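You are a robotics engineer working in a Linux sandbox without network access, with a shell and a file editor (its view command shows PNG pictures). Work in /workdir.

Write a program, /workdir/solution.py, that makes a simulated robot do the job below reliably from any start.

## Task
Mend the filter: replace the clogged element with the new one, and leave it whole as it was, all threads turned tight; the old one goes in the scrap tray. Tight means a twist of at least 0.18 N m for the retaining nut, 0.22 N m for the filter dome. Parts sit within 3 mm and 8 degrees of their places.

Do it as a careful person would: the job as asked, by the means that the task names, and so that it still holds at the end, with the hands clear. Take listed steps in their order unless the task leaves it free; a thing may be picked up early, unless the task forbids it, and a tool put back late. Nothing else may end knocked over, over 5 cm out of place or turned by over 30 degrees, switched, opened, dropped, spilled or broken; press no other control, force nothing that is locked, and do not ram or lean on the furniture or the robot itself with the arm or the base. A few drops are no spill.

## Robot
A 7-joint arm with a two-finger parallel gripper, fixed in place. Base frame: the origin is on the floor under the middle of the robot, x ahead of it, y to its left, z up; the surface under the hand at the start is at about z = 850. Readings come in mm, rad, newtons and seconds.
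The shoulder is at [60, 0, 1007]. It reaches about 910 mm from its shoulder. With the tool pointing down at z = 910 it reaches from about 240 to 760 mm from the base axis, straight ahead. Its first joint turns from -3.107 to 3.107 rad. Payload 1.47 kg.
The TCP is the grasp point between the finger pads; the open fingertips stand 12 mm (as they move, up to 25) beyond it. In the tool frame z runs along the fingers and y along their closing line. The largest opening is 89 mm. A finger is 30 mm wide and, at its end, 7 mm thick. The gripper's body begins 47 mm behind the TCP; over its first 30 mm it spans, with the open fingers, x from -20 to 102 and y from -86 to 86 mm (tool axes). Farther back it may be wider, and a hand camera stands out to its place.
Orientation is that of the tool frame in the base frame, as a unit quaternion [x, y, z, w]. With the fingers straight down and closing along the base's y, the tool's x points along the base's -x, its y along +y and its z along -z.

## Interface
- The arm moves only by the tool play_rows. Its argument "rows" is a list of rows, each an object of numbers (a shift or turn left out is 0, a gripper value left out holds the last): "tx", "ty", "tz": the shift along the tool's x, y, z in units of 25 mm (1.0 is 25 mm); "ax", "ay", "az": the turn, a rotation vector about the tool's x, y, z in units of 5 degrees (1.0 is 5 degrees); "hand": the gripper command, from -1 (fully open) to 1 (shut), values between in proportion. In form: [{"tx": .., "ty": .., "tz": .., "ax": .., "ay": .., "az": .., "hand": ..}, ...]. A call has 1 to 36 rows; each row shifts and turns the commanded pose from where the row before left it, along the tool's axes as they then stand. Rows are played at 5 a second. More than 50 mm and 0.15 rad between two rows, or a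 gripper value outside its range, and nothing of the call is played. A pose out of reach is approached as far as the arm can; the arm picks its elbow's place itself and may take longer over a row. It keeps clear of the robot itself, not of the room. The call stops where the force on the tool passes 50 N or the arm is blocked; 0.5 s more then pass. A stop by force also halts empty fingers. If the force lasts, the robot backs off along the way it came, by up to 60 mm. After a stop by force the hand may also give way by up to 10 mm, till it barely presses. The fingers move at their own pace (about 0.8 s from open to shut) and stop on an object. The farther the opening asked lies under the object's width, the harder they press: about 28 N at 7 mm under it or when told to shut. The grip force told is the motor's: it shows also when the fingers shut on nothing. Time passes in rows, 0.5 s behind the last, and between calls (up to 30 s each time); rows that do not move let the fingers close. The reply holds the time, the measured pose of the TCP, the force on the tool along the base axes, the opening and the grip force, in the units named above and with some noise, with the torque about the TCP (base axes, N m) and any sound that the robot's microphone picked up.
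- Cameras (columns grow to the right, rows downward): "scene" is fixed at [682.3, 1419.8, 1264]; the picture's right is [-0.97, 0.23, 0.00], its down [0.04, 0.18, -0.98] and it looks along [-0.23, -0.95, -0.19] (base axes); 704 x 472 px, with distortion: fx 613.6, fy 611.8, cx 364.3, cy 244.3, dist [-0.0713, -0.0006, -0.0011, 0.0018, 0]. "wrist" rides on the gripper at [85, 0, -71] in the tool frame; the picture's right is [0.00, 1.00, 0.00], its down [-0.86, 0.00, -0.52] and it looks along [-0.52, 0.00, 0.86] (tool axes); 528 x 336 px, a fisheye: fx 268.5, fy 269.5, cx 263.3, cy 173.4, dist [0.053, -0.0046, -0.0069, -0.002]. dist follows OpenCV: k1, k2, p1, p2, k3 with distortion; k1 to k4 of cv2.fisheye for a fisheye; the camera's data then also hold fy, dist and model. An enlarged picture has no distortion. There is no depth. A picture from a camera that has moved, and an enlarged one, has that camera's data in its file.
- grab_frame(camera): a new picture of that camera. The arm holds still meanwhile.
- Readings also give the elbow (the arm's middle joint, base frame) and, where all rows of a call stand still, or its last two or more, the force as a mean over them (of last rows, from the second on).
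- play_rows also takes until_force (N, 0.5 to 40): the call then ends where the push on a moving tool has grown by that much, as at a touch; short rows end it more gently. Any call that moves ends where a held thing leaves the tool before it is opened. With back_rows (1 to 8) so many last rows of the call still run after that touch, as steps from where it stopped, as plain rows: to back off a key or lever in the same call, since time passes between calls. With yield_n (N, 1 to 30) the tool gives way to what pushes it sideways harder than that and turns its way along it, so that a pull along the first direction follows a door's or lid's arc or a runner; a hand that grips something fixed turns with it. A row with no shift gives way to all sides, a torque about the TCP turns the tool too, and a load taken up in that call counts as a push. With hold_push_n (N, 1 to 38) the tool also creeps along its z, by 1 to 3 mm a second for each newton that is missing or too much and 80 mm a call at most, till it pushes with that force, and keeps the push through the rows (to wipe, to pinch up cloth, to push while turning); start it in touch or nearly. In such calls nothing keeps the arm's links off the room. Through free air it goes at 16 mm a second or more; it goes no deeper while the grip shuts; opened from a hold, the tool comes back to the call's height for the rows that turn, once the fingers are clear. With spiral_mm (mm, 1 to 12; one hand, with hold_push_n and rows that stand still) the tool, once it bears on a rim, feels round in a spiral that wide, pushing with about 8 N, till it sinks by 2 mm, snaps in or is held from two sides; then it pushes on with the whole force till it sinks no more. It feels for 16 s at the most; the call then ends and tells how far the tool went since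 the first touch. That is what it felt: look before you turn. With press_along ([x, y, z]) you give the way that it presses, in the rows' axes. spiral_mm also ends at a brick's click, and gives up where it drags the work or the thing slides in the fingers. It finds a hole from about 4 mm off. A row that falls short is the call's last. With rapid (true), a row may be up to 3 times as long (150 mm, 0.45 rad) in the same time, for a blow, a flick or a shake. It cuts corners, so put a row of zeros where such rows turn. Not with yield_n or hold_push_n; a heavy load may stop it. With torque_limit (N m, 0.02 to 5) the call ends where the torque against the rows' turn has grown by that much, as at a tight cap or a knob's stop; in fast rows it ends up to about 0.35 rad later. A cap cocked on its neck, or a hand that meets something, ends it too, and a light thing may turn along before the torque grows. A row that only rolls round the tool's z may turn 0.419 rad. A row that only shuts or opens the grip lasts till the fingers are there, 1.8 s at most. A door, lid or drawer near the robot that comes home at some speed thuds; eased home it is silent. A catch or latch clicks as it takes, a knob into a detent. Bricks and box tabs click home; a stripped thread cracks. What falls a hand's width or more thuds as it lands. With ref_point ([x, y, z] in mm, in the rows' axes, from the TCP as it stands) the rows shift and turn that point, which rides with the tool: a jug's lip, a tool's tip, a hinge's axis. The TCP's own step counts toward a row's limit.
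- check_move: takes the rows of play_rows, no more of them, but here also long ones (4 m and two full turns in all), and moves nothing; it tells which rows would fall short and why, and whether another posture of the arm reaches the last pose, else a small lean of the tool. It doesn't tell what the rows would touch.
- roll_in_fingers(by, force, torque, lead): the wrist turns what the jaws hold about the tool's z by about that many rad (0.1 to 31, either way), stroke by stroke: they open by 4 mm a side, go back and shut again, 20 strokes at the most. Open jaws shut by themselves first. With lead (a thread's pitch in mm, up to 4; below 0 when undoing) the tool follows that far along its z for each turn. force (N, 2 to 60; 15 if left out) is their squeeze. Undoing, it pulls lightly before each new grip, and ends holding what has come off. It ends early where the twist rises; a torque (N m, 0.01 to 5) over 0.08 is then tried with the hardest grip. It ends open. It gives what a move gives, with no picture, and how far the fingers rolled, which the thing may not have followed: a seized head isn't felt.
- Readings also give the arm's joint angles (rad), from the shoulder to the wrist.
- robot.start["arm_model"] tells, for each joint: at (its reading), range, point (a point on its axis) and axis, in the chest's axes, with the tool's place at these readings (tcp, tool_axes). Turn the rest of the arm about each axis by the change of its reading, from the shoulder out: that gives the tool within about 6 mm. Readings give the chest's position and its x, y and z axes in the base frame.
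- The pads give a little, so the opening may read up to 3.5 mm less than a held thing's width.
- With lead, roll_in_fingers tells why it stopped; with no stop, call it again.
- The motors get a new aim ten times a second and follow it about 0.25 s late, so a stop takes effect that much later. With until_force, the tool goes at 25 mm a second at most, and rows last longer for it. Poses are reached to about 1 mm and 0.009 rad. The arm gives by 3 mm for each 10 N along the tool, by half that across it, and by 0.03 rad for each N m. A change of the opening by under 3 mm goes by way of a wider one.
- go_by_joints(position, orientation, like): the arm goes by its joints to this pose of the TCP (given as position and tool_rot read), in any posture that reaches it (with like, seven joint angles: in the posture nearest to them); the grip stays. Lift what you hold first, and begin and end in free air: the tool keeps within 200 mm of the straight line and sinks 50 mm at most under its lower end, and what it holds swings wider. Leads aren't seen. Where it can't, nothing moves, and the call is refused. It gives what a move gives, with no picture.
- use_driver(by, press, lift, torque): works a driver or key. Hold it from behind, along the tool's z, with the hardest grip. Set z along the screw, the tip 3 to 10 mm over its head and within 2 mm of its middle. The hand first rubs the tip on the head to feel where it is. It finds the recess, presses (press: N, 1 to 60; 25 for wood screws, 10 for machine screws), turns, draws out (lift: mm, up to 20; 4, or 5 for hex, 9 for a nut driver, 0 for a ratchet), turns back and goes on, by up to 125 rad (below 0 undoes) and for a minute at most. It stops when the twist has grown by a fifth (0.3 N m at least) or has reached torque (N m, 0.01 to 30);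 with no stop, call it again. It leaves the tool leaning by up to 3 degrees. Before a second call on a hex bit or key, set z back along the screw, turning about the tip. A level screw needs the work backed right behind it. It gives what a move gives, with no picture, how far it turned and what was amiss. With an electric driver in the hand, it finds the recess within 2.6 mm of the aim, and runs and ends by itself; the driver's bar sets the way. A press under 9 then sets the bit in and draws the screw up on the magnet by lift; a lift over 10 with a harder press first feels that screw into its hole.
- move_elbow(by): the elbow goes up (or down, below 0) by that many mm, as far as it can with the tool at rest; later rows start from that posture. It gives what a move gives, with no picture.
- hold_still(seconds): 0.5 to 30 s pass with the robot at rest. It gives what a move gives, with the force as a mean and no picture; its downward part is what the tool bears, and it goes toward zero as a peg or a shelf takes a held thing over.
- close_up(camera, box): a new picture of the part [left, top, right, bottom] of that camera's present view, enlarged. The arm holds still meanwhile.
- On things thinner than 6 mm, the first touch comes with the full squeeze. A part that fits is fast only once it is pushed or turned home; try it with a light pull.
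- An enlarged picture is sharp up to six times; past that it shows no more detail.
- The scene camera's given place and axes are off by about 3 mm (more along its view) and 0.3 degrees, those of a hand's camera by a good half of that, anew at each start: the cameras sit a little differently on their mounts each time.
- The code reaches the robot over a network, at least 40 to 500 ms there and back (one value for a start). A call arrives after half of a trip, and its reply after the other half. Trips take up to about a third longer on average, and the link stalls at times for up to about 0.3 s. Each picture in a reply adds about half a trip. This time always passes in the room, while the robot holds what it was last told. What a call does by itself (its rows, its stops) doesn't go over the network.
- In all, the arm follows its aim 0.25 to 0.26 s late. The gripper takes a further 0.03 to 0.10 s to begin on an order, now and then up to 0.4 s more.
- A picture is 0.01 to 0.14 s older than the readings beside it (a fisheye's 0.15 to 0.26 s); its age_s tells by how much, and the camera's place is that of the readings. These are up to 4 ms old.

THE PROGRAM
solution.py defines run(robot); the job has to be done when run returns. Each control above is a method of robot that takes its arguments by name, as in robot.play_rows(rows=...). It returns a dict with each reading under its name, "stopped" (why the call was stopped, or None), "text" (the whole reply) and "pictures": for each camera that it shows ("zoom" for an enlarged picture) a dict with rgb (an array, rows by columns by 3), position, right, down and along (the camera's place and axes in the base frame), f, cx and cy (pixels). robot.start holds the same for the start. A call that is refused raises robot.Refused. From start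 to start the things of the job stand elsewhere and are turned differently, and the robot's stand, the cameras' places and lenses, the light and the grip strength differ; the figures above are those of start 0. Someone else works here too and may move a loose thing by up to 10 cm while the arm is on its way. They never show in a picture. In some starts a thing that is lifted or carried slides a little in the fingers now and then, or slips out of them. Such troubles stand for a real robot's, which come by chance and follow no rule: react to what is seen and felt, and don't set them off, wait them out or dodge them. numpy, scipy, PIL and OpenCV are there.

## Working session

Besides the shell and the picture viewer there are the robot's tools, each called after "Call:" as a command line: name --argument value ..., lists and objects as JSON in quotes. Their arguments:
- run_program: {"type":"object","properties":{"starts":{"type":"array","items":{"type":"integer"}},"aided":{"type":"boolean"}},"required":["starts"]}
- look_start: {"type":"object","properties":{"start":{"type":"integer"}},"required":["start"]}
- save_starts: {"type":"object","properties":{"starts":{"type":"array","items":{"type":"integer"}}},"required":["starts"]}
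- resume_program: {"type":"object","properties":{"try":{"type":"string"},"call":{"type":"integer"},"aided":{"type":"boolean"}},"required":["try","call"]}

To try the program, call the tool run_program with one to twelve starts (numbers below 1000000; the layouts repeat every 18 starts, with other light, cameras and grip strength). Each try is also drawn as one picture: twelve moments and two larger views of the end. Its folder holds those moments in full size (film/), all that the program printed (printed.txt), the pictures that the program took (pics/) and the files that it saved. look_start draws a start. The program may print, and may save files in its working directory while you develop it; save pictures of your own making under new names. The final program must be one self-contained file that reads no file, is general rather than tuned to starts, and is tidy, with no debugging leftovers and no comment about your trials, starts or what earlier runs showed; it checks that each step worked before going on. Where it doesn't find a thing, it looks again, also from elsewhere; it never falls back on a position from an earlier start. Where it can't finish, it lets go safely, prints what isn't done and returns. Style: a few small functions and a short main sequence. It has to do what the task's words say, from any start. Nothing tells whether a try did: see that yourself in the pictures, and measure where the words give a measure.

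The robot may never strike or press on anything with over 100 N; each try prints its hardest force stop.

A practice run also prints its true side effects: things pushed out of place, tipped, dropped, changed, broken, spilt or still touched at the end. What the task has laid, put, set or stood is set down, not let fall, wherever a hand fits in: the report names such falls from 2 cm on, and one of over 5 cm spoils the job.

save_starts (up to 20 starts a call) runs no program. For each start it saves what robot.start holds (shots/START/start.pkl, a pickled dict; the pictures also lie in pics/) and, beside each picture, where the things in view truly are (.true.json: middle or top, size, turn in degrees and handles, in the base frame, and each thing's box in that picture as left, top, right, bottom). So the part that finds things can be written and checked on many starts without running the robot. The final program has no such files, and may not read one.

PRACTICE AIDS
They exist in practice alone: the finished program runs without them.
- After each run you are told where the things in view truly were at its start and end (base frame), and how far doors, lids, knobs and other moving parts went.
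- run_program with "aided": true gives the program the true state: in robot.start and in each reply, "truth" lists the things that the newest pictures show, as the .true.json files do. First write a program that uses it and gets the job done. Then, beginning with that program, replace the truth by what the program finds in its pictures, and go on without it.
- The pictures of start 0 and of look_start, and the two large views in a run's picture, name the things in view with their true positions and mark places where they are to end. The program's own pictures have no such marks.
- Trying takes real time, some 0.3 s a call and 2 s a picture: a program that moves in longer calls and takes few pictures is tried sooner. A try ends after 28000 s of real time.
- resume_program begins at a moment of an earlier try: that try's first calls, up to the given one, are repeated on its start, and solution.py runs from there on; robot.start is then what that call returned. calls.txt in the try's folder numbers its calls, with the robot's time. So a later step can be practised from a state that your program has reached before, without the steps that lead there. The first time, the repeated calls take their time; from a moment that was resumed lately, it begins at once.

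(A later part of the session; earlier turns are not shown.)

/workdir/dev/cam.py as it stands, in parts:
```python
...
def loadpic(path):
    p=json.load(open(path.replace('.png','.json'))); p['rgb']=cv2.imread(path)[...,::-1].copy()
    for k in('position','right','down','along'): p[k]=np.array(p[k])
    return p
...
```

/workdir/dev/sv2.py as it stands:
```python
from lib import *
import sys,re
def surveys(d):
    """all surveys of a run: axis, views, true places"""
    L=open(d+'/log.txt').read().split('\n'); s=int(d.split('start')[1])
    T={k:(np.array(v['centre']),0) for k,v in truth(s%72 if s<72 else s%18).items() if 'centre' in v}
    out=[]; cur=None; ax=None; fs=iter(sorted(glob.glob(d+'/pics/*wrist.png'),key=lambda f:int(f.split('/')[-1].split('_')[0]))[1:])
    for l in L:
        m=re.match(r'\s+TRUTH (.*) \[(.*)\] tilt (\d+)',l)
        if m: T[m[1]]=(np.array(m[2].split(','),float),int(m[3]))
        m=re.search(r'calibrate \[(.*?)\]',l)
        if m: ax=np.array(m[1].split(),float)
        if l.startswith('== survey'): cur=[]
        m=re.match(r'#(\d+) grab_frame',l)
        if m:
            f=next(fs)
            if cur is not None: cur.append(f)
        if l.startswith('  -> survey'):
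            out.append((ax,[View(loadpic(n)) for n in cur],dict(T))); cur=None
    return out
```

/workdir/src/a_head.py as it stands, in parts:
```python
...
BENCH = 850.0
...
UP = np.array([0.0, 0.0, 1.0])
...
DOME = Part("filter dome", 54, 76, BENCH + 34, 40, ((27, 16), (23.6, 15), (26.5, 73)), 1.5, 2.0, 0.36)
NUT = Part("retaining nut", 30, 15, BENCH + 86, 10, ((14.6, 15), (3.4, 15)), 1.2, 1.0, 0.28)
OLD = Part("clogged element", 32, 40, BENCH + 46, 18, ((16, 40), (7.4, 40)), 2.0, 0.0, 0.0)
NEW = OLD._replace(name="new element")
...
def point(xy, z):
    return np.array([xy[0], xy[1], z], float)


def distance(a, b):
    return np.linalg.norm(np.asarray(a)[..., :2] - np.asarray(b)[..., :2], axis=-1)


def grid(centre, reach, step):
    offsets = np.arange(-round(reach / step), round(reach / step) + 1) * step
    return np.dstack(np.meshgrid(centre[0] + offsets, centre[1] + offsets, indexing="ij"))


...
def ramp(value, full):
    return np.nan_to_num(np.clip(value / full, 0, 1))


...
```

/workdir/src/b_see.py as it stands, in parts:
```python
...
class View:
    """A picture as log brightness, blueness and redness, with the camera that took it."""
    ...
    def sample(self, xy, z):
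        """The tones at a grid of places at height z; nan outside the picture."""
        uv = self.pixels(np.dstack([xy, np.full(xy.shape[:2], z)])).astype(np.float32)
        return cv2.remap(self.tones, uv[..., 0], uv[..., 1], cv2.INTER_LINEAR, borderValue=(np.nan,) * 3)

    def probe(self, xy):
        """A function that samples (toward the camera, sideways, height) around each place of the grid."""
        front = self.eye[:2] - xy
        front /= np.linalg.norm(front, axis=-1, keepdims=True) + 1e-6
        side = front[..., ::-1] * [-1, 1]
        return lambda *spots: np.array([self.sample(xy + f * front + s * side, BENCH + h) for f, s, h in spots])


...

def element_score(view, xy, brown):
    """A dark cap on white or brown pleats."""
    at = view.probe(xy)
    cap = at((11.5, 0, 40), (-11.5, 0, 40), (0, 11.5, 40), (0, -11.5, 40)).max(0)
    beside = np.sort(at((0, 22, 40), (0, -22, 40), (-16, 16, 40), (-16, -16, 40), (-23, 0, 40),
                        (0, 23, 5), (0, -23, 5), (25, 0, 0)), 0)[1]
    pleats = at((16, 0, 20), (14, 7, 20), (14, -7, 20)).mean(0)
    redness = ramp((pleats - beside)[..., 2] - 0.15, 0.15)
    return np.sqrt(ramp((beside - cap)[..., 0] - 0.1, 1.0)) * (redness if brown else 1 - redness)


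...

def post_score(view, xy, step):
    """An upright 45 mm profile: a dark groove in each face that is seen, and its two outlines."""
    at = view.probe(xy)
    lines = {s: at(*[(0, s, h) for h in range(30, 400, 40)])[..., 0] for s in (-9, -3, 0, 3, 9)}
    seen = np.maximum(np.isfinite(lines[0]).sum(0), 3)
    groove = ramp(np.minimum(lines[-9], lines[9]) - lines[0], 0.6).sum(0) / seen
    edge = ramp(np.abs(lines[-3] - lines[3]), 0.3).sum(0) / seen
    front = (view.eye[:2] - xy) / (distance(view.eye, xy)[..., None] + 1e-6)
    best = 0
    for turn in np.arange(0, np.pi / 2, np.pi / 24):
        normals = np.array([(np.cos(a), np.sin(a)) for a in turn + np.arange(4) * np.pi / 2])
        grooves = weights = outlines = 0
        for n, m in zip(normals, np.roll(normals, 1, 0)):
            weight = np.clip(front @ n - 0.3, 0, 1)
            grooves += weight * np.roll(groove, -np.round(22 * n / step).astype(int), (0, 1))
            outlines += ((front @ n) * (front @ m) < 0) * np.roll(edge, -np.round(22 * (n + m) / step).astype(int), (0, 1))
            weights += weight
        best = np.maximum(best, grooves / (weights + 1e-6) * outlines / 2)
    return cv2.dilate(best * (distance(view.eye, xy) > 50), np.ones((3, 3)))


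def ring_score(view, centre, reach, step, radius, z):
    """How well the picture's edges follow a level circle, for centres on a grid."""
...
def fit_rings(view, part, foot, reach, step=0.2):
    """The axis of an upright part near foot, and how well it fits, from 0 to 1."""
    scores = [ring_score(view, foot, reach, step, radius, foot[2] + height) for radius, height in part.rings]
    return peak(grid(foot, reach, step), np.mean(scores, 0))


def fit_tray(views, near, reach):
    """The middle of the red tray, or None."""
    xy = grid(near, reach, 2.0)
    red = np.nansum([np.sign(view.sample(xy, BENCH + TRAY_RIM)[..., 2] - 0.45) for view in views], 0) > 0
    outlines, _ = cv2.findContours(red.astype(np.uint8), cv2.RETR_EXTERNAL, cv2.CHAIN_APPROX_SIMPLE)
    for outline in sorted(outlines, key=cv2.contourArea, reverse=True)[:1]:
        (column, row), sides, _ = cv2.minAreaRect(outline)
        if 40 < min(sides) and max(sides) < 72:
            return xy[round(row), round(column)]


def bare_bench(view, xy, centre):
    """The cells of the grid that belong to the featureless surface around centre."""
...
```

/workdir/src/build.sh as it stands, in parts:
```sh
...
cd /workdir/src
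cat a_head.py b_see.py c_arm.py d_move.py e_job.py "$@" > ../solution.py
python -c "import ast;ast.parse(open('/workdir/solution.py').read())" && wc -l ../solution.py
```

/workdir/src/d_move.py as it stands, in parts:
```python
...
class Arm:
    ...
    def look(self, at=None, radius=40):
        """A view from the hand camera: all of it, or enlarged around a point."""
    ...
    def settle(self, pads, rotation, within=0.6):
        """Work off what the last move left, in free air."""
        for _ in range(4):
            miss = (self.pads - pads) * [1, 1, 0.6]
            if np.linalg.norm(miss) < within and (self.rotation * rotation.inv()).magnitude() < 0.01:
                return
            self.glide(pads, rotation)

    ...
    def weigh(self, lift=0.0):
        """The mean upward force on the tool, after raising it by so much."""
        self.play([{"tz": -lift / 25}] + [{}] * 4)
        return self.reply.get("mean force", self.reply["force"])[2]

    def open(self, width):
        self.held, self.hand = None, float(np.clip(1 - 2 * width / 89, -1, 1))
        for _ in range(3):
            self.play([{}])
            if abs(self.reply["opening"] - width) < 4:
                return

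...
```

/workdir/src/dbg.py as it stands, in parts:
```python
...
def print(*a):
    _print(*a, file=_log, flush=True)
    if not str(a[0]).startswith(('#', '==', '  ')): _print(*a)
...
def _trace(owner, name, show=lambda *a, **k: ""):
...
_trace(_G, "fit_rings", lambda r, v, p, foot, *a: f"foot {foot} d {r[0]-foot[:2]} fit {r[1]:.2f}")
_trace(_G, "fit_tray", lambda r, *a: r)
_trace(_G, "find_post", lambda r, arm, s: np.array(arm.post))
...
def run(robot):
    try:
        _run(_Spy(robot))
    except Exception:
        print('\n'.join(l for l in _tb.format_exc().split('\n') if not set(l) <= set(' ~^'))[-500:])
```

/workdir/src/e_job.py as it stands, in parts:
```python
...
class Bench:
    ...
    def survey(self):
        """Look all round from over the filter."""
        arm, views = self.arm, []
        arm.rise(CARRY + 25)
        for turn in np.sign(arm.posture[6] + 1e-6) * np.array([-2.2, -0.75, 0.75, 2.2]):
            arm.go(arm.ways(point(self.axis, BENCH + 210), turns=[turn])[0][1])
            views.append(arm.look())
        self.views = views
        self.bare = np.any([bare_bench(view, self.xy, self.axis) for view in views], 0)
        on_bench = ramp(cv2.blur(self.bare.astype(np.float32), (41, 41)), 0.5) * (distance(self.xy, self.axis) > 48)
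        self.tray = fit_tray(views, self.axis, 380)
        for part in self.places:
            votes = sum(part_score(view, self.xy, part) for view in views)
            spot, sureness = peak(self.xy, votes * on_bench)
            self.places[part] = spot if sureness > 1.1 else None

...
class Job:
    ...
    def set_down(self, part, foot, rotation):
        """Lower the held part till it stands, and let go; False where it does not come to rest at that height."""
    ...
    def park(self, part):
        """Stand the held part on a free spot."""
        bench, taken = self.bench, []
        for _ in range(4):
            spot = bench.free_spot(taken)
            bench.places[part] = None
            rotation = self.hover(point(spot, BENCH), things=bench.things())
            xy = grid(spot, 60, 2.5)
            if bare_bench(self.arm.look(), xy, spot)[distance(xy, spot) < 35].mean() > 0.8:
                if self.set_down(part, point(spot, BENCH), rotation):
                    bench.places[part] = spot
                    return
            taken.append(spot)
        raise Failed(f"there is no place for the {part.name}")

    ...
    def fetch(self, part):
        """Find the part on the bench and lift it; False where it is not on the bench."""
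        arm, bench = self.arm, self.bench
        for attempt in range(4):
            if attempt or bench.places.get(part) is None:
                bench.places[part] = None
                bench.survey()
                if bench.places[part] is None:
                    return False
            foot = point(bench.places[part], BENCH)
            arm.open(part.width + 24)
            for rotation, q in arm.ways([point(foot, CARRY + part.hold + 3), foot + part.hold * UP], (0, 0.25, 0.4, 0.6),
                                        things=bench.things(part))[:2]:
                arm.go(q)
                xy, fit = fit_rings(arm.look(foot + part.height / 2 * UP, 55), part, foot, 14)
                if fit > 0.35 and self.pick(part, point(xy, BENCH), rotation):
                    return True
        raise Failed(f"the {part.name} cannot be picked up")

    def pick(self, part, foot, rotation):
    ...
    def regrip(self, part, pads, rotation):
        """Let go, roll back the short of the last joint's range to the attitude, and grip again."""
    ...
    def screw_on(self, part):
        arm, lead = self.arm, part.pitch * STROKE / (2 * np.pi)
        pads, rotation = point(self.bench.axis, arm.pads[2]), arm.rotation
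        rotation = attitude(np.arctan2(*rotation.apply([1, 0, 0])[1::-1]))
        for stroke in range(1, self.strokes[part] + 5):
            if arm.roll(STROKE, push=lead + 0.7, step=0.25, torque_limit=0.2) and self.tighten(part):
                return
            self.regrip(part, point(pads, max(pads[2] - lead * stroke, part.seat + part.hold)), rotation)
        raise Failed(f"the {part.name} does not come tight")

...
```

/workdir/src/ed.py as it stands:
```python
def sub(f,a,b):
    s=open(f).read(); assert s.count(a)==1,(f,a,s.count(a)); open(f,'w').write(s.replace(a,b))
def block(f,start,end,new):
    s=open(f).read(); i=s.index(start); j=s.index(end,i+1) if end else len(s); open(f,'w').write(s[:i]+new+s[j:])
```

```bash
cd /workdir/src; python - <<'E'
from ed import *
block('b_see.py','def element_score','def post_score','')
sub('b_see.py','''def fit_tray(''','''def has_colour(view, part, xy):
    """Whether a part at these places would show its colour: only the nut is blue, only the clogged element brown."""
    radius, height = part.width / 2, part.height / 2
    side = view.probe(xy)((radius, 0, height), (radius - 2, 7, height), (radius - 2, -7, height)).mean(0)
    return ((side[..., 1] > 0.3) == (part is NUT)) & ((side[..., 2] > 0.35) == (part is OLD))


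def part_score(view, part, centre, reach):
    """How well an upright part on the bench fits, for places 2.5 mm apart."""
    edges = np.mean([ring_score(view, centre, reach, 1.25, radius, BENCH + height) for radius, height in part.rings], 0)
    return cv2.dilate(edges.clip(0), np.ones((3, 3)))[::2, ::2] * has_colour(view, part, grid(centre, reach, 2.5))


def is_free(view, spot):
    """Whether the bench is plain on the camera's side of a spot."""
    xy = grid(spot, 45, 2.5)
    tones = view.sample(xy, BENCH + 10)[(distance(xy, spot) < 45) & ((xy - spot) @ (view.eye[:2] - spot) > 0)]
    return (np.abs(tones - np.nanmedian(tones, 0)) > (0.7, 0.3, 0.3)).any(1).mean() < 0.05


def fit_tray(''')
sub('e_job.py','part_score(view, self.xy, part)','part_score(view, part, self.axis, 380)')
sub('e_job.py','sureness > 1.1','sureness > 0.7')
sub('e_job.py','''            xy = grid(spot, 60, 2.5)
            if bare_bench(self.arm.look(), xy, spot)[distance(xy, spot) < 35].mean() > 0.8:
                if self.set_down(part, point(spot, BENCH), rotation):
                    bench.places[part] = spot
                    return
''','''            if is_free(self.arm.look(), spot) and self.set_down(part, point(spot, BENCH), rotation):
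                bench.places[part] = spot
                return
''')
sub('e_job.py','''                xy, fit = fit_rings(arm.look(foot + part.height / 2 * UP, 55), part, foot, 14)
                if fit > 0.35 and self.pick(part, point(xy, BENCH), rotation):
''','''                view = arm.look(foot + part.height / 2 * UP, 55)
                xy, fit = fit_rings(view, part, foot, 14)
                if fit > 0.3 and has_colour(view, part, xy[None, None]) and self.pick(part, point(xy, BENCH), rotation):
''')
sub('d_move.py','[1, 1, 0.6]','[1, 1, 0.35]')
sub('e_job.py','''                return
            self.regrip(part, point(pads, max(''','''                return
            if stroke == 1:
                print("  pull", arm.weigh(lift=2.0))
            self.regrip(part, point(pads, max(''')
sub('dbg.py','''_trace(_G, "fit_tray"''','''_trace(_G, "is_free", lambda r, *a: r)
_hc = has_colour
def has_colour(view, part, xy):
    if xy.size == 2: print("  colour", view.probe(xy)((part.width / 2, 0, part.height / 2)).ravel())
    return _hc(view, part, xy)
_trace(_G, "fit_tray"''')
sub('dbg.py',"[-500:])","[-160:])")
E
./build.sh dbg.py; cd ../dev; cat > e2.py <<'E'
from sv2 import *
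for d in sys.argv[1:]:
  for ax,V,T in surveys('../runs/'+d)[:3]:
    xy=grid(ax,380,2.5); t0=time.time()
    B=np.any([bare_bench(v,xy,ax) for v in V],0)
    on=ramp(cv2.blur(B.astype(np.float32),(41,41)),0.5)*(distance(xy,ax)>48)
    o=[]
    for p in (DOME,NUT,NEW,OLD):
        votes=sum(part_score(v,p,ax,380) for v in V)*on
        t=T[p.name][0]; f=votes*(distance(xy,t)>25)
        o.append('%s %.2f/%.2f'%(p.name.split()[0],(votes*(distance(xy,t)<10)).max(),f.max()))
    print(d,*o,'%.1fs'%(time.time()-t0))
E
python e2.py 019_start9 019_start0 019_start5 017_start14 017_start23 017_start51 017_start8; python - <<'E'
from lib import *
import re
for s in (0,5):
  d=f'../runs/019_start{s}'; sp=[np.array(m.split(),float) for m in re.findall(r'-> free_spot \[(.*?)\]',open(d+'/log.txt').read())]
  print([is_free(View(loadpic(f)),p) for f,p in zip(sorted(glob.glob(d+'/pics/*wrist.png'))[-4:],sp)])
E
```

```text
936 ../solution.py
019_start9 filter 0.00/0.34 retaining 0.00/0.25 new 1.93/0.42 clogged 0.00/0.32 5.5s
019_start9 filter 1.29/0.51 retaining 2.91/0.25 new 1.94/0.98 clogged 0.00/0.34 5.5s
019_start9 filter 1.29/0.36 retaining 0.00/0.23 new 0.00/0.50 clogged 0.07/0.43 5.0s
019_start0 filter 0.00/0.47 retaining 0.00/0.17 new 2.38/0.41 clogged 0.00/0.38 4.9s
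019_start5 filter 0.00/0.43 retaining 0.00/0.22 new 1.88/0.40 clogged 0.00/0.59 4.7s
017_start14 filter 0.00/0.37 retaining 0.00/0.12 new 1.76/0.46 clogged 0.00/0.36 4.8s
017_start23 filter 0.00/0.41 retaining 0.00/0.11 new 1.80/0.41 clogged 0.00/0.56 7.1s
017_start51 filter 0.00/0.36 retaining 0.00/0.12 new 1.33/0.59 clogged 0.00/0.51 9.4s
017_start8 filter 0.00/0.45 retaining 0.00/0.10 new 1.85/0.54 clogged 0.00/0.48 5.9s
[np.True_, np.True_, np.True_, np.True_]
[np.True_, np.True_, np.True_, np.True_]
```

Call:
run_program --starts '[0,2,5,14,54,7]' --aided true

```text
start 0: the program ran to its end; ended at 632 s after 307 calls; force stops 0; side effects: none; picture: runs/020_start0/film.png
truly, at the start (base frame, mm): new element middle [459.0, 417.0, 870.0], turned 35.0 degrees; retaining nut middle [495.0, 325.0, 943.0], turned -135.0 degrees; filter dome middle [495.0, 325.0, 922.0], turned -135.0 degrees; clogged element middle [495.0, 325.0, 916.0], turned -135.0 degrees; vac scrap top [414.0, 216.0, 854.0], turned -135.0 degrees
truly, at the end (base frame, mm): new element middle [495.0, 325.0, 916.0], turned 26.0 degrees; retaining nut middle [495.0, 325.0, 943.0], turned 98.0 degrees; filter dome middle [495.0, 325.0, 922.0], turned 119.0 degrees; clogged element middle [415.0, 219.0, 874.0], turned -141.0 degrees; vac scrap top [414.0, 216.0, 854.0], turned -135.0 degrees; leaflet middle [622.0, 150.0, 983.0], turned -143.0 degrees; scrap tray middle [414.0, 216.0, 864.0], turned -135.0 degrees

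start 2: the program ran to its end; ended at 751 s after 372 calls; force stops 0; side effects: none; picture: runs/020_start2/film.png
truly, at the start (base frame, mm): new element middle [629.0, 427.0, 870.0], turned 125.0 degrees; retaining nut middle [566.0, 325.0, 943.0], turned -135.0 degrees; filter dome middle [566.0, 325.0, 922.0], turned -135.0 degrees; clogged element middle [566.0, 325.0, 916.0], turned -135.0 degrees; vac scrap top [484.0, 216.0, 854.0], turned -135.0 degrees; scrap tray middle [484.0, 216.0, 864.0], turned -135.0 degrees
truly, at the end (base frame, mm): new element middle [566.0, 325.0, 916.0], turned 114.0 degrees; retaining nut middle [566.0, 325.0, 943.0], turned 50.0 degrees; filter dome middle [566.0, 325.0, 922.0], turned -127.0 degrees; clogged element middle [486.0, 218.0, 874.0], turned -141.0 degrees; vac scrap top [484.0, 216.0, 854.0], turned -135.0 degrees; scrap tray middle [484.0, 216.0, 864.0], turned -135.0 degrees; leaflet middle [723.0, 155.0, 983.0], turned -119.0 degrees
the retaining nut slipped out
the fingers missed the new element

start 5: the program ran to its end; ended at 673 s after 302 calls; force stops 0; side effects: none; picture: runs/020_start5/film.png
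truly, at the start (base frame, mm): new element middle [244.0, 415.0, 870.0], turned 132.0 degrees; retaining nut middle [424.0, 325.0, 943.0], turned -135.0 degrees; filter dome middle [424.0, 325.0, 922.0], turned -135.0 degrees; clogged element middle [424.0, 325.0, 916.0], turned -135.0 degrees; vac scrap top [327.0, 350.0, 854.0], turned 135.0 degrees; leaflet middle [574.0, 227.0, 983.0], turned -134.0 degrees
truly, at the end (base frame, mm): new element middle [425.0, 326.0, 916.0], turned 86.0 degrees; retaining nut middle [424.0, 325.0, 943.0], turned 126.0 degrees; filter dome middle [424.0, 325.0, 922.0], turned -126.0 degrees; clogged element middle [328.0, 352.0, 874.0], turned -128.0 degrees; vac scrap top [327.0, 350.0, 854.0], turned 135.0 degrees; leaflet middle [579.0, 224.0, 983.0], turned -135.0 degrees; scrap tray middle [327.0, 350.0, 864.0], turned 135.0 degrees

start 14: the program ran to its end; ended at 628 s after 299 calls; force stops 0; side effects: none; picture: runs/020_start14/film.png
truly, at the start (base frame, mm): new element middle [476.0, 56.0, 870.0], turned -77.0 degrees; retaining nut middle [523.0, 283.0, 943.0], turned -45.0 degrees; filter dome middle [523.0, 283.0, 922.0], turned -45.0 degrees; clogged element middle [523.0, 283.0, 916.0], turned -45.0 degrees
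truly, at the end (base frame, mm): new element middle [524.0, 283.0, 916.0], turned -52.0 degrees; retaining nut middle [523.0, 283.0, 943.0], turned -21.0 degrees; filter dome middle [523.0, 283.0, 922.0], turned -17.0 degrees; clogged element middle [635.0, 202.0, 874.0], turned -54.0 degrees; vac scrap top [633.0, 202.0, 854.0], turned -45.0 degrees; scrap tray middle [633.0, 202.0, 864.0], turned -45.0 degrees; leaflet middle [684.0, 477.0, 983.0], turned -40.0 degrees

start 54: the program ran to its end; ended at 17 s after 8 calls; force stops 0; side effects: none; picture: runs/020_start54/film.png
truly, at the start (base frame, mm): new element middle [459.0, 417.0, 870.0], turned 35.0 degrees; retaining nut middle [495.0, 325.0, 943.0], turned -135.0 degrees; filter dome middle [495.0, 325.0, 922.0], turned -135.0 degrees; clogged element middle [495.0, 325.0, 916.0], turned -135.0 degrees; scrap tray middle [414.0, 216.0, 864.0], turned -135.0 degrees
truly, at the end (base frame, mm): new element middle [459.0, 417.0, 870.0], turned 35.0 degrees; retaining nut middle [495.0, 325.0, 943.0], turned -135.0 degrees; filter dome middle [495.0, 325.0, 922.0], turned -135.0 degrees; clogged element middle [495.0, 325.0, 916.0], turned -135.0 degrees
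(ways)][1])
  File "solution.py", line 457, in go
    raise Failed("there is no clear way past the post")
<run_path>.Failed: there is no clear way past the post

start 7: the program ran to its end; ended at 754 s after 400 calls; force stops 0; side effects: none; picture: runs/020_start7/film.png
truly, at the start (base frame, mm): new element middle [405.0, 364.0, 870.0], turned 27.0 degrees; retaining nut middle [495.0, 325.0, 943.0], turned -135.0 degrees; filter dome middle [495.0, 325.0, 922.0], turned -135.0 degrees; clogged element middle [495.0, 325.0, 916.0], turned -135.0 degrees; vac scrap top [414.0, 216.0, 854.0], turned -135.0 degrees; scrap tray middle [414.0, 216.0, 864.0], turned -135.0 degrees
truly, at the end (base frame, mm): new element middle [495.0, 325.0, 916.0], turned -33.0 degrees; retaining nut middle [495.0, 325.0, 943.0], turned 100.0 degrees; filter dome middle [495.0, 325.0, 922.0], turned -150.0 degrees; clogged element middle [416.0, 216.0, 874.0], turned -141.0 degrees; vac scrap top [414.0, 216.0, 854.0], turned -135.0 degrees; scrap tray middle [414.0, 216.0, 864.0], turned -135.0 degrees; leaflet middle [681.0, 149.0, 983.0], turned -124.0 degrees
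the fingers missed the new element
```

```bash
cd /workdir/runs; cut -c1-260 020_start54/log.txt | head -30; echo; grep -n 'stopped' 020_start5/log.txt | cut -c1-190; grep -n 'TRUTH leaf\|free_spot \[' 020_start5/log.txt; for s in 2 7; do echo; grep -B14 -A22 'missed the new' 020_start$s/log.txt | grep -v 'grab_frame' | cut -c1-170; done
```

```text
      TRUTH new element [459.0, 417.0, 870.0] tilt 0
      TRUTH retaining nut [495.0, 325.0, 943.0] tilt 0
      TRUTH filter dome [495.0, 325.0, 922.0] tilt 0
      TRUTH clogged element [495.0, 325.0, 916.0] tilt 0
      TRUTH scrap tray [414.0, 216.0, 864.0] tilt 0
#1 play1  t1.8 [91.8, 380.5, 1115.1] y180 l[0 0] F[-0.03, -0.14, 0.04] T-0.02 o0.0 g22.7 j7 1.07 sw 0.58 room 445 
  -> find_post [[ 136.8  320.5   30.  3000. ]]
#2 go_b0  t6.0 [65.3, 395.4, 1104.2] y-176 l[24 15] F[-0.8, 0.5, -0.2] T0.01 o0.0 g22.5 j7 1.07 sw 0.62 room 21 
#3 play6  t7.5 [65.8, 395.0, 1133.6] y-176 l[22 13] F[1.3, 0.3, -0.7] T0.0 o0.0 g22.0 j7 1.36 sw 0.20 room 10 out of reach, approached as far as the arm can: row 3 (row 3: joint 6 at its end (1 is at the shoulder); short
#4 go_b0  t8.8 [49.7, 405.1, 1125.9] y-174 l[16 29] F[-0.5, 0.4, -0.4] T-0.01 o0.0 g22.6 j7 1.31 sw 0.27 room 25 
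#5 go_b0  t13.4 [-145.0, 569.6, 1296.4] y-159 l[-500  803] F[-0.1, -0.4, -0.8] T-0.01 o0.0 g22.7 j7 1.23 sw 0.15 room 41 
#6 go_b0  t15.5 [-82.8, 585.4, 1527.5] y-143 l[ -3 972] F[-0.3, -0.5, -0.6] T-0.03 o0.0 g22.4 j7 1.18 sw -0.05 room 59 
#7 go_by_joints REFUSED it found no way there; nothing moved
#8 go_by_joints REFUSED it found no way there; nothing moved
(ways)][1])
  File "solution.py", line 457, in go
    raise Failed("there is no clear way past the post")
<run_path>.Failed: there is no clear way past the post

94:#62 play12 {'until_force': 4} t135.3 [422.4, 453.4, 906.0] y-174 l[ 4 -2] F[0.6, -0.3, 1.2] T0.0 o52.7 g27.1 j7 -2.33 sw -0.03 room 123 stopped in row 10: the force on the tool changed by
96:#63 play6 {'until_force': 4} t136.7 [422.2, 453.1, 906.0] y-174 l[ 4 -4] F[0.1, 0.0, 0.8] T0.02 o52.7 g26.9 j7 -2.33 sw -0.03 room 123 stopped in row 4: the force on the tool changed by a
173:#128 play13 {'until_force': 4} t285.3 [516.8, 406.5, 876.0] y109 l[-2  1] F[0.3, 0.0, 1.4] T0.01 o30.2 g27.9 j7 -1.16 sw -0.03 room 153 stopped in row 11: the force on the tool changed b
175:#129 play6 {'until_force': 4} t286.7 [516.9, 406.5, 876.0] y109 l[-2  1] F[-0.4, -0.1, 0.2] T-0.01 o30.2 g28.1 j7 -1.16 sw -0.03 room 153 stopped in row 3: the force on the tool changed 
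195:#141 play13 {'until_force': 4} t315.1 [327.6, 351.6, 889.9] y53 l[0 0] F[0.7, -0.2, 0.1] T0.0 o31.3 g27.4 j7 0.00 sw -0.00 room 111 stopped in row 9: the force on the tool changed by as 
197:#142 play6 {'until_force': 4} t316.4 [327.9, 351.9, 889.9] y53 l[0 0] F[0.6, 0.4, 0.6] T-0.02 o31.3 g27.9 j7 0.00 sw -0.00 room 111 stopped in row 3: the force on the tool changed by as 
229:#159 play30 {'until_force': 4} t364.8 [424.3, 326.0, 929.8] y87 l[ 5 -9] F[-0.5, 0.0, 1.2] T0.02 o31.4 g28.1 j7 -0.49 sw -0.36 room 222 stopped in row 30: the force on the tool changed b
231:#160 play4 {'until_force': 4} t366.1 [424.4, 326.2, 929.8] y87 l[ 5 -9] F[-0.5, 0.0, 1.1] T0.02 o31.4 g28.4 j7 -0.49 sw -0.36 room 221 stopped in row 3: the force on the tool changed by 
279:#184 play12 {'until_force': 4} t430.8 [364.0, 228.5, 876.0] y172 l[-2 -2] F[-0.5, 0.2, -0.1] T-0.02 o30.3 g28.0 j7 -2.36 sw 0.00 room 169 stopped in row 10: the force on the tool changed
281:#185 play6 {'until_force': 4} t432.1 [364.2, 228.7, 876.0] y172 l[-2 -2] F[-0.7, -0.1, 0.1] T-0.01 o30.3 g28.4 j7 -2.35 sw 0.00 room 168 stopped in row 3: the force on the tool changed b
314:#204 play11 {'until_force': 4} t464.8 [423.6, 325.5, 968.5] y168 l[4 0] F[-0.1, -0.5, -0.2] T-0.01 o30.3 g27.5 j7 -2.19 sw -0.01 room 156 stopped in row 7: the force on the tool changed 
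316:#205 play7 {'until_force': 4} t466.0 [423.6, 325.5, 968.5] y168 l[0 0] F[-1.2, -3.3, 0.7] T-0.03 o30.3 g27.9 j7 -2.19 sw -0.01 room 156 stopped in row 2: the force on the tool changed by
357:#243 play21 {'torque_limit': 0.2} t561.1 [425.1, 325.0, 962.8] y160 l[-4 -1] F[0.2, 0.6, 0.3] T-0.09 o30.6 g28.4 j7 -2.05 sw -0.04 room 163 stopped in row 3: the torque grew by the amoun
406:#273 play13 {'until_force': 4} t612.4 [424.4, 325.5, 945.8] y168 l[ 1 -6] F[0.0, -1.0, 0.4] T-0.02 o52.7 g27.6 j7 -2.20 sw -0.00 room 156 stopped in row 8: the force on the tool changed 
408:#274 play7 {'until_force': 4} t613.8 [424.4, 325.5, 945.8] y168 l[ 1 -6] F[1.5, -0.4, 0.3] T0.01 o52.7 g27.4 j7 -2.19 sw -0.00 room 156 stopped in row 3: the force on the tool changed by
429:#292 play21 {'torque_limit': 0.2} t659.8 [424.1, 325.5, 940.3] y-91 l[ 1 -1] F[-0.5, -0.6, -0.2] T-0.31 o52.5 g27.2 j7 2.34 sw -0.02 room 159 stopped in row 21: the torque grew by the am
5:      TRUTH leaflet [574.0, 227.0, 983.0] tilt 0
86:  -> free_spot [421.79 453.29]
165:  -> free_spot [516.79 405.79]
271:  -> free_spot [364.29 228.29]

#179 play1  t372.4 [484.7, 217.6, 1003.4] y27 l[ 4 -1] F[0.07, -0.05, 0.07] T0.03 o55.4 g0.1 j7 0.00 sw -0.00 room 140 
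#180 go_b0  t380.2 [627.1, 423.5, 998.2] y82 l[ 31 245] F[0.4, -1.1, 0.1] T0.0 o55.4 g0.0 j7 -0.88 sw -0.02 room 110 
#181 close_up
  -> fit_rings new element foot [627.79 427.59 850.  ] d [ 1.4 -1.2] fit 0.82
  colour [ 5.41  0.02 -0.02]
== pick new element
#182 play17 {'until_force': 4} t384.6 [628.7, 421.9, 919.0] y82 l[ 33 247] F[0.0, 0.7, 0.1] T0.0 o55.4 g0.0 j7 -0.92 sw -0.03 room 111 
      TRUTH new element [601.0, 518.0, 870.0] tilt 0
#183 play10 {'until_force': 4} t387.3 [628.2, 421.7, 884.0] y82 l[ 33 247] F[0.9, -0.4, 1.2] T0.02 o55.4 g0.1 j7 -0.93 sw -0.03 room 112 
#184 play2  t388.4 [629.2, 422.9, 884.1] y82 l[ 39 242] F[0.2, -0.2, -0.1] T-0.01 o55.4 g0.1 j7 -0.93 sw -0.03 room 111 
#185 play2  t389.5 [628.0, 422.9, 883.1] y82 l[ 38 241] F[1.0, -0.2, -0.7] T0.0 o55.4 g0.1 j7 -0.93 sw -0.03 room 110 
#186 play2  t390.5 [629.3, 421.8, 883.1] y82 l[ 30 250] F[0.0, -0.3, 0.2] T-0.02 o55.4 g0.1 j7 -0.93 sw -0.03 room 113 
#187 play2  t391.6 [629.0, 422.9, 883.6] y82 l[ 37 245] F[-0.5, 0.1, 0.9] T0.0 o55.4 g0.1 j7 -0.93 sw -0.03 room 111 
#188 play1  t393.1 [628.7, 423.4, 883.6] y82 l[ 37 245] F[-0.13, -0.06, -0.03] T0.03 o0.0 g22.9 j7 -0.93 sw -0.03 room 111 
the fingers missed the new element
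#189 play1  t394.5 [628.7, 423.4, 883.6] y82 l[ 37 245] F[0.09, 0.21, 0.02] T-0.03 o55.6 g0.0 j7 -0.93 sw -0.03 room 111 
== fetch new element
== survey
#190 play9  t397.0 [628.5, 423.1, 1002.6] y82 l[ 37 245] F[-1.0, -0.4, -0.2] T-0.02 o55.6 g0.1 j7 -0.87 sw -0.04 room 113 
#191 go_b0  t399.3 [565.0, 324.7, 1075.9] y159 l[2 2] F[-0.4, 0.1, 0.1] T-0.04 o55.6 g0.0 j7 -2.19 sw -0.02 room 113 
#193 go_b0  t402.1 [566.0, 324.9, 1076.9] y76 l[ 2 -3] F[0.5, -0.6, 0.5] T-0.02 o55.6 g0.1 j7 -0.75 sw 0.01 room 109 
#195 go_b0  t404.9 [565.0, 325.1, 1076.5] y-10 l[2 0] F[-0.5, -0.4, -0.8] T-0.02 o55.6 g0.1 j7 0.75 sw 0.00 room 109 
#197 go_b0  t407.5 [565.4, 324.8, 1075.6] y-93 l[-1 -1] F[-0.8, 0.6, 0.9] T-0.01 o55.6 g0.0 j7 2.19 sw 0.02 room 108 
  -> fit_tray [485.29 217.09]
  -> survey {'new element': array([602.79, 517.59]), 'filter dome': array([450.29, 360.09]), 'retaining nut': array([597.79, 210.09])}
#199 play1  t416.6 [565.4, 325.1, 1076.5] y-93 l[ 0 -3] F[-0.01, 0.32, -0.18] T-0.03 o55.6 g0.0 j7 2.19 sw 0.02 room 108 
#200 go_b0  t428.2 [600.1, 514.8, 998.5] y44 l[178 170] F[0.6, -0.2, 0.0] T0.0 o55.6 g0.0 j7 0.06 sw -0.26 room 62 
#201 close_up
  -> fit_rings new element foot [602.79 517.59 850.  ] d [-2.2  0.4] fit 0.83
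  colour [ 4.37 -0.07  0.06]
== pick new element
#202 play17 {'until_force': 4} t432.6 [598.6, 515.0, 918.7] y44 l[176 169] F[0.3, -0.2, -0.5] T-0.01 o55.6 g0.0 j7 0.13 sw -0.31 room 88 
#203 play2  t433.6 [598.0, 515.4, 919.7] y44 l[185 179] F[0.2, 0.1, -0.2] T-0.05 o55.6 g0.0 j7 0.14 sw -0.30 room 91 

#147 go_b0  t298.6 [407.4, 362.6, 999.3] y114 l[-1 -2] F[-0.4, -0.1, 0.2] T-0.01 o55.4 g0.0 j7 -1.16 sw -0.01 room 87 
#148 close_up
  -> fit_rings new element foot [407.85 363.28 850.  ] d [-2.6 -0.2] fit 0.78
  colour [ 5.4   0.03 -0.02]
== pick new element
#149 play17 {'until_force': 4} t302.8 [406.8, 364.3, 919.5] y114 l[-2 -3] F[0.2, 0.1, -0.1] T-0.04 o55.4 g0.0 j7 -1.18 sw -0.00 room 86 
      TRUTH new element [343.0, 365.0, 870.0] tilt 0
#150 play2  t303.7 [405.3, 362.4, 919.8] y114 l[2 6] F[0.3, 0.5, 0.1] T0.01 o55.4 g0.0 j7 -1.18 sw -0.00 room 86 
#151 play10 {'until_force': 4} t306.3 [404.1, 363.5, 883.5] y114 l[-2 -3] F[-0.9, 0.1, -0.4] T0.0 o55.4 g0.1 j7 -1.17 sw -0.00 room 84 
#152 play2  t307.3 [405.8, 363.0, 884.4] y114 l[4 2] F[0.1, -0.4, 0.3] T0.03 o55.4 g0.1 j7 -1.17 sw -0.00 room 85 
#153 play2  t308.2 [404.5, 363.4, 883.2] y114 l[4 2] F[0.0, 0.6, -0.4] T0.0 o55.4 g0.1 j7 -1.16 sw -0.00 room 85 
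#154 play2  t309.2 [405.6, 362.6, 884.0] y114 l[-2 -3] F[0.1, 1.0, 0.6] T0.02 o55.4 g0.0 j7 -1.18 sw -0.00 room 86 
#155 play2  t310.2 [404.5, 362.8, 884.0] y114 l[-2 -3] F[0.3, 0.2, 0.0] T0.03 o55.4 g0.1 j7 -1.18 sw -0.00 room 86 
#156 play1  t311.5 [404.5, 362.8, 884.1] y114 l[-1 -2] F[0.0, 0.0, 0.38] T0.01 o0.1 g20.5 j7 -1.17 sw -0.00 room 85 
the fingers missed the new element
#157 play1  t312.9 [404.5, 362.7, 884.1] y114 l[-1 -2] F[-0.18, 0.1, 0.08] T0.0 o56.1 g0.0 j7 -1.17 sw -0.00 room 85 
== fetch new element
== survey
#158 play9  t315.3 [404.8, 362.7, 1002.9] y114 l[-1 -2] F[0.0, 0.0, 0.7] T0.01 o56.1 g0.0 j7 -1.17 sw -0.00 room 85 
#159 go_b0  t317.9 [495.0, 326.3, 1076.2] y163 l[0 2] F[0.5, 0.1, -0.6] T-0.01 o56.1 g0.1 j7 -2.20 sw -0.01 room 132 
#161 go_b0  t320.4 [495.3, 326.1, 1076.1] y79 l[0 0] F[0.2, 0.6, -0.2] T0.01 o56.1 g0.1 j7 -0.76 sw 0.02 room 127 
#163 go_b0  t323.0 [495.4, 325.9, 1075.2] y-6 l[0 0] F[-0.2, 0.0, -0.8] T0.04 o56.1 g0.1 j7 0.75 sw -0.01 room 131 
#165 go_b0  t325.5 [494.8, 326.2, 1075.7] y-89 l[1 1] F[-0.2, 0.5, 0.2] T-0.01 o56.1 g0.1 j7 2.20 sw 0.00 room 130 
  -> fit_tray [415.35 217.78]
  -> survey {'new element': array([345.35, 365.78]), 'filter dome': array([482.85, 448.28]), 'retaining nut': array([542.85, 218.28])}
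#167 play1  t332.9 [494.9, 326.1, 1075.7] y-89 l[1 1] F[-0.09, 0.06, 0.01] T0.01 o56.1 g0.0 j7 2.20 sw 0.00 room 130 
#168 go_b0  t335.9 [427.8, 347.5, 997.0] y-76 l[-97 -33] F[0.1, -0.5, 0.1] T0.01 o56.1 g0.0 j7 2.19 sw -0.21 room 137 
#169 go_b0  t337.7 [345.1, 365.9, 998.9] y-61 l[-4  5] F[-0.2, 0.0, -0.7] T0.03 o56.1 g0.1 j7 2.20 sw -0.34 room 92 
#170 close_up
  -> fit_rings new element foot [345.35 365.78 850.  ] d [-1.8 -0.8] fit 0.98
  colour [ 4.32 -0.08  0.09]
== pick new element
#171 play17 {'until_force': 4} t341.8 [343.7, 365.0, 920.3] y-60 l[ 3 -2] F[-0.2, 0.1, -0.2] T0.01 o56.1 g0.0 j7 2.20 sw -0.29 room 89 
```

```bash
cd /workdir/runs; for s in 0 2 5 14 7; do echo "--- $s"; grep -E 'pull|colour|fit_rings' 020_start$s/log.txt | tail -n +9 | sed 's/  -> fit_rings//; s/foot \[[^]]*\]//' | tr '\n' ';' | tr -s ' '; echo; awk '/== tighten/{f=1} f&&/^#/{match($0,/ T-?[0-9.]+/); printf "%s", substr($0,RSTART,RLENGTH)} /-> tighten/{f=0; print " " $NF}' 020_start$s/log.txt; done; grep -B8 -A3 'nut slipped' 020_start2/log.txt | cut -c1-200; cat 020_start0/printed.txt
```

```text
--- 0
 new element d [-0.6 -1.2] fit 0.77; colour [ 5.1 0.02 -0.01]; new element d [ 0.6 -0.4] fit 0.52; new element d [ 0.4 -0.8] fit 0.72; retaining nut d [ 0.2 -0.4] fit 0.88; colour [ 4.44 0.62 -0.49]; retaining nut d [-0.8 0. ] fit 0.73; pull -2.7; retaining nut d [0. 0.4] fit 0.81; filter dome d [ 1. -0.6] fit 0.64; colour [ 4.99 -0.02 0. ]; filter dome d [-0.8 -1. ] fit 0.57; pull -1.8; filter dome d [0.4 0.2] fit 0.50;
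 T0.19 T0.2 T0.2 T0.18 T0.32 T0.22 T0.36 T0.42 True
 T0.33 T0.32 T0.35 T0.4 T0.38 True
--- 2
 retaining nut d [0.8 0. ] fit 0.92; colour [ 3.81 0.3 -0.2 ]; retaining nut d [ 0.8 -0.6] fit 0.85; colour [ 4.61 0.78 -0.65]; new element d [ 1.4 -1.2] fit 0.82; colour [ 5.41 0.02 -0.02]; new element d [-2.2 0.4] fit 0.83; colour [ 4.37 -0.07 0.06]; new element d [0.2 0.2] fit 0.52; new element d [ 0.2 -0.8] fit 0.71; retaining nut d [-0.2 -1. ] fit 0.88; colour [ 4.61 0.62 -0.47]; retaining nut d [-1.4 1.2] fit 0.74; retaining nut d [ 0.6 -0.2] fit 0.89; colour [ 4.56 0.74 -0.61]; retaining nut d [-0.8 -0.2] fit 0.73; pull -0.66; retaining nut d [0. 0.4] fit 0.80; filter dome d [-0.2 -0.2] fit 0.60; colour [ 4.94 -0.01 -0. ]; filter dome d [ 0.4 -0.8] fit 0.57; pull -4.3; filter dome d [0.6 1.8] fit 0.44; filter dome d [0. 0.4] fit 0.43;
 T0.22 T0.21 T0.24 T0.26 T0.25 T0.42 T0.39 True
 T0.33 T0.35 T0.37 T0.43 True
--- 5
 new element d [-1. -1.] fit 0.76; colour [ 5.2 0.03 -0.03]; new element d [ 0. -2.] fit 0.60; new element d [ 0.6 -0.2] fit 0.76; retaining nut d [0. 1.8] fit 0.88; colour [ 4.21 0.66 -0.53]; retaining nut d [ 1.4 -0.2] fit 0.70; retaining nut d [0.8 0.6] fit 0.87; colour [ 4.05 0.58 -0.43]; retaining nut d [ 0.6 -0.2] fit 0.70; pull -0.36; retaining nut d [-0.2 0. ] fit 0.79; filter dome d [0.2 0.2] fit 0.55; colour [ 4.63 -0. -0. ]; filter dome d [0.2 0.4] fit 0.53; pull -0.85; filter dome d [0.2 0.4] fit 0.49;
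 T0.07 T0.08 T0.22 T0.2 T0.14 T0.28 T0.42 T0.37 True
 T0.34 T0.36 T0.38 T0.38 True
--- 14
 new element d [0.4 1.8] fit 0.93; colour [ 4.34 -0.1 0.08]; new element d [-1.2 -1. ] fit 0.68; new element d [0. 0.] fit 0.80; retaining nut d [ 1.8 -0.2] fit 0.89; colour [ 3.76 0.35 -0.25]; retaining nut d [ 0. -0.4] fit 0.72; pull -2.17; retaining nut d [0. 0.2] fit 0.83; filter dome d [ 1. -1.] fit 0.49; colour [ 4.74 -0.01 0.01]; filter dome d [-0.4 -0.6] fit 0.45; pull -0.97; filter dome d [0.4 0.4] fit 0.42;
 T0.17 T0.21 T0.23 T0.16 T0.18 T0.24 T0.31 T0.27 T0.39 T0.31 True
 T0.32 T0.34 T0.34 T0.37 T0.31 T0.36 T0.62 T0.65 True
--- 7
 new element d [-2.6 -0.2] fit 0.78; colour [ 5.4 0.03 -0.02]; new element d [-1.8 -0.8] fit 0.98; colour [ 4.32 -0.08 0.09]; new element d [ 1.2 -0.8] fit 0.72; new element d [1.2 1. ] fit 0.83; colour [ 4.58 -0.05 0.06]; new element d [ 0.2 -0.6] fit 0.52; new element d [-0.4 -0.2] fit 0.72; retaining nut d [ 1.2 -2.6] fit 0.93; colour [ 4.08 0.35 -0.25]; retaining nut d [ 0.4 -1.8] fit 0.94; colour [ 4.26 0.23 -0.16]; retaining nut d [0.6 0.8] fit 0.90; colour [ 4.54 0.57 -0.43]; retaining nut d [-0.6 1.2] fit 0.76; retaining nut d [0.6 0.4] fit 0.90; colour [ 4.48 0.69 -0.55]; retaining nut d [-0.4 0. ] fit 0.76; pull -1.88; retaining nut d [-1. 0.4] fit 0.83; filter dome d [0.4 0.4] fit 0.55; colour [ 4.65 -0.04 0.02]; filter dome d [ 2. -0.2] fit 0.61; filter dome d [-0.8 0.4] fit 0.59; colour [ 4.79 -0.04 0.03]; filter dome d [0.6 0. ] fit 0.60; pull -4.27; filter dome d [0.2 1. ] fit 0.50;
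 T0.25 T0.24 T0.28 T0.2 T0.28 T0.32 T0.41 True
 T0.33 T0.34 T0.36 T0.4 T0.44 True
      TRUTH retaining nut [566.0, 325.0, 960.0] tilt 0
  -> unscrew retaining nut None
#132 play4 {'until_force': 4} t273.9 [565.3, 326.4, 988.2] y176 l[ 2 -6] F[-1.0, 0.7, -0.4] T0.01 o30.7 g28.0 j7 -2.30 sw -0.38 room 164 
== park retaining nut
== free_spot
  -> free_spot [507.79 430.09]
#133 go_b0  t277.8 [507.5, 429.2, 986.6] y89 l[ 1 -4] F[0.1, -0.4, -1.1] T0.02 o0.0 g16.6 j7 -0.61 sw -0.34 room 92 heard: thud; stopped: the held thing left the tool; the commanded pose is now the me
      TRUTH retaining nut [531.0, 407.0, 857.0] tilt 0
the retaining nut slipped out
#134 play1  t279.0 [507.8, 429.0, 987.1] y89 l[ 1 -4] F[0.16, -0.05, 0.3] T0.04 o54.1 g0.0 j7 -0.61 sw -0.34 room 93 
== fetch retaining nut
== survey
```

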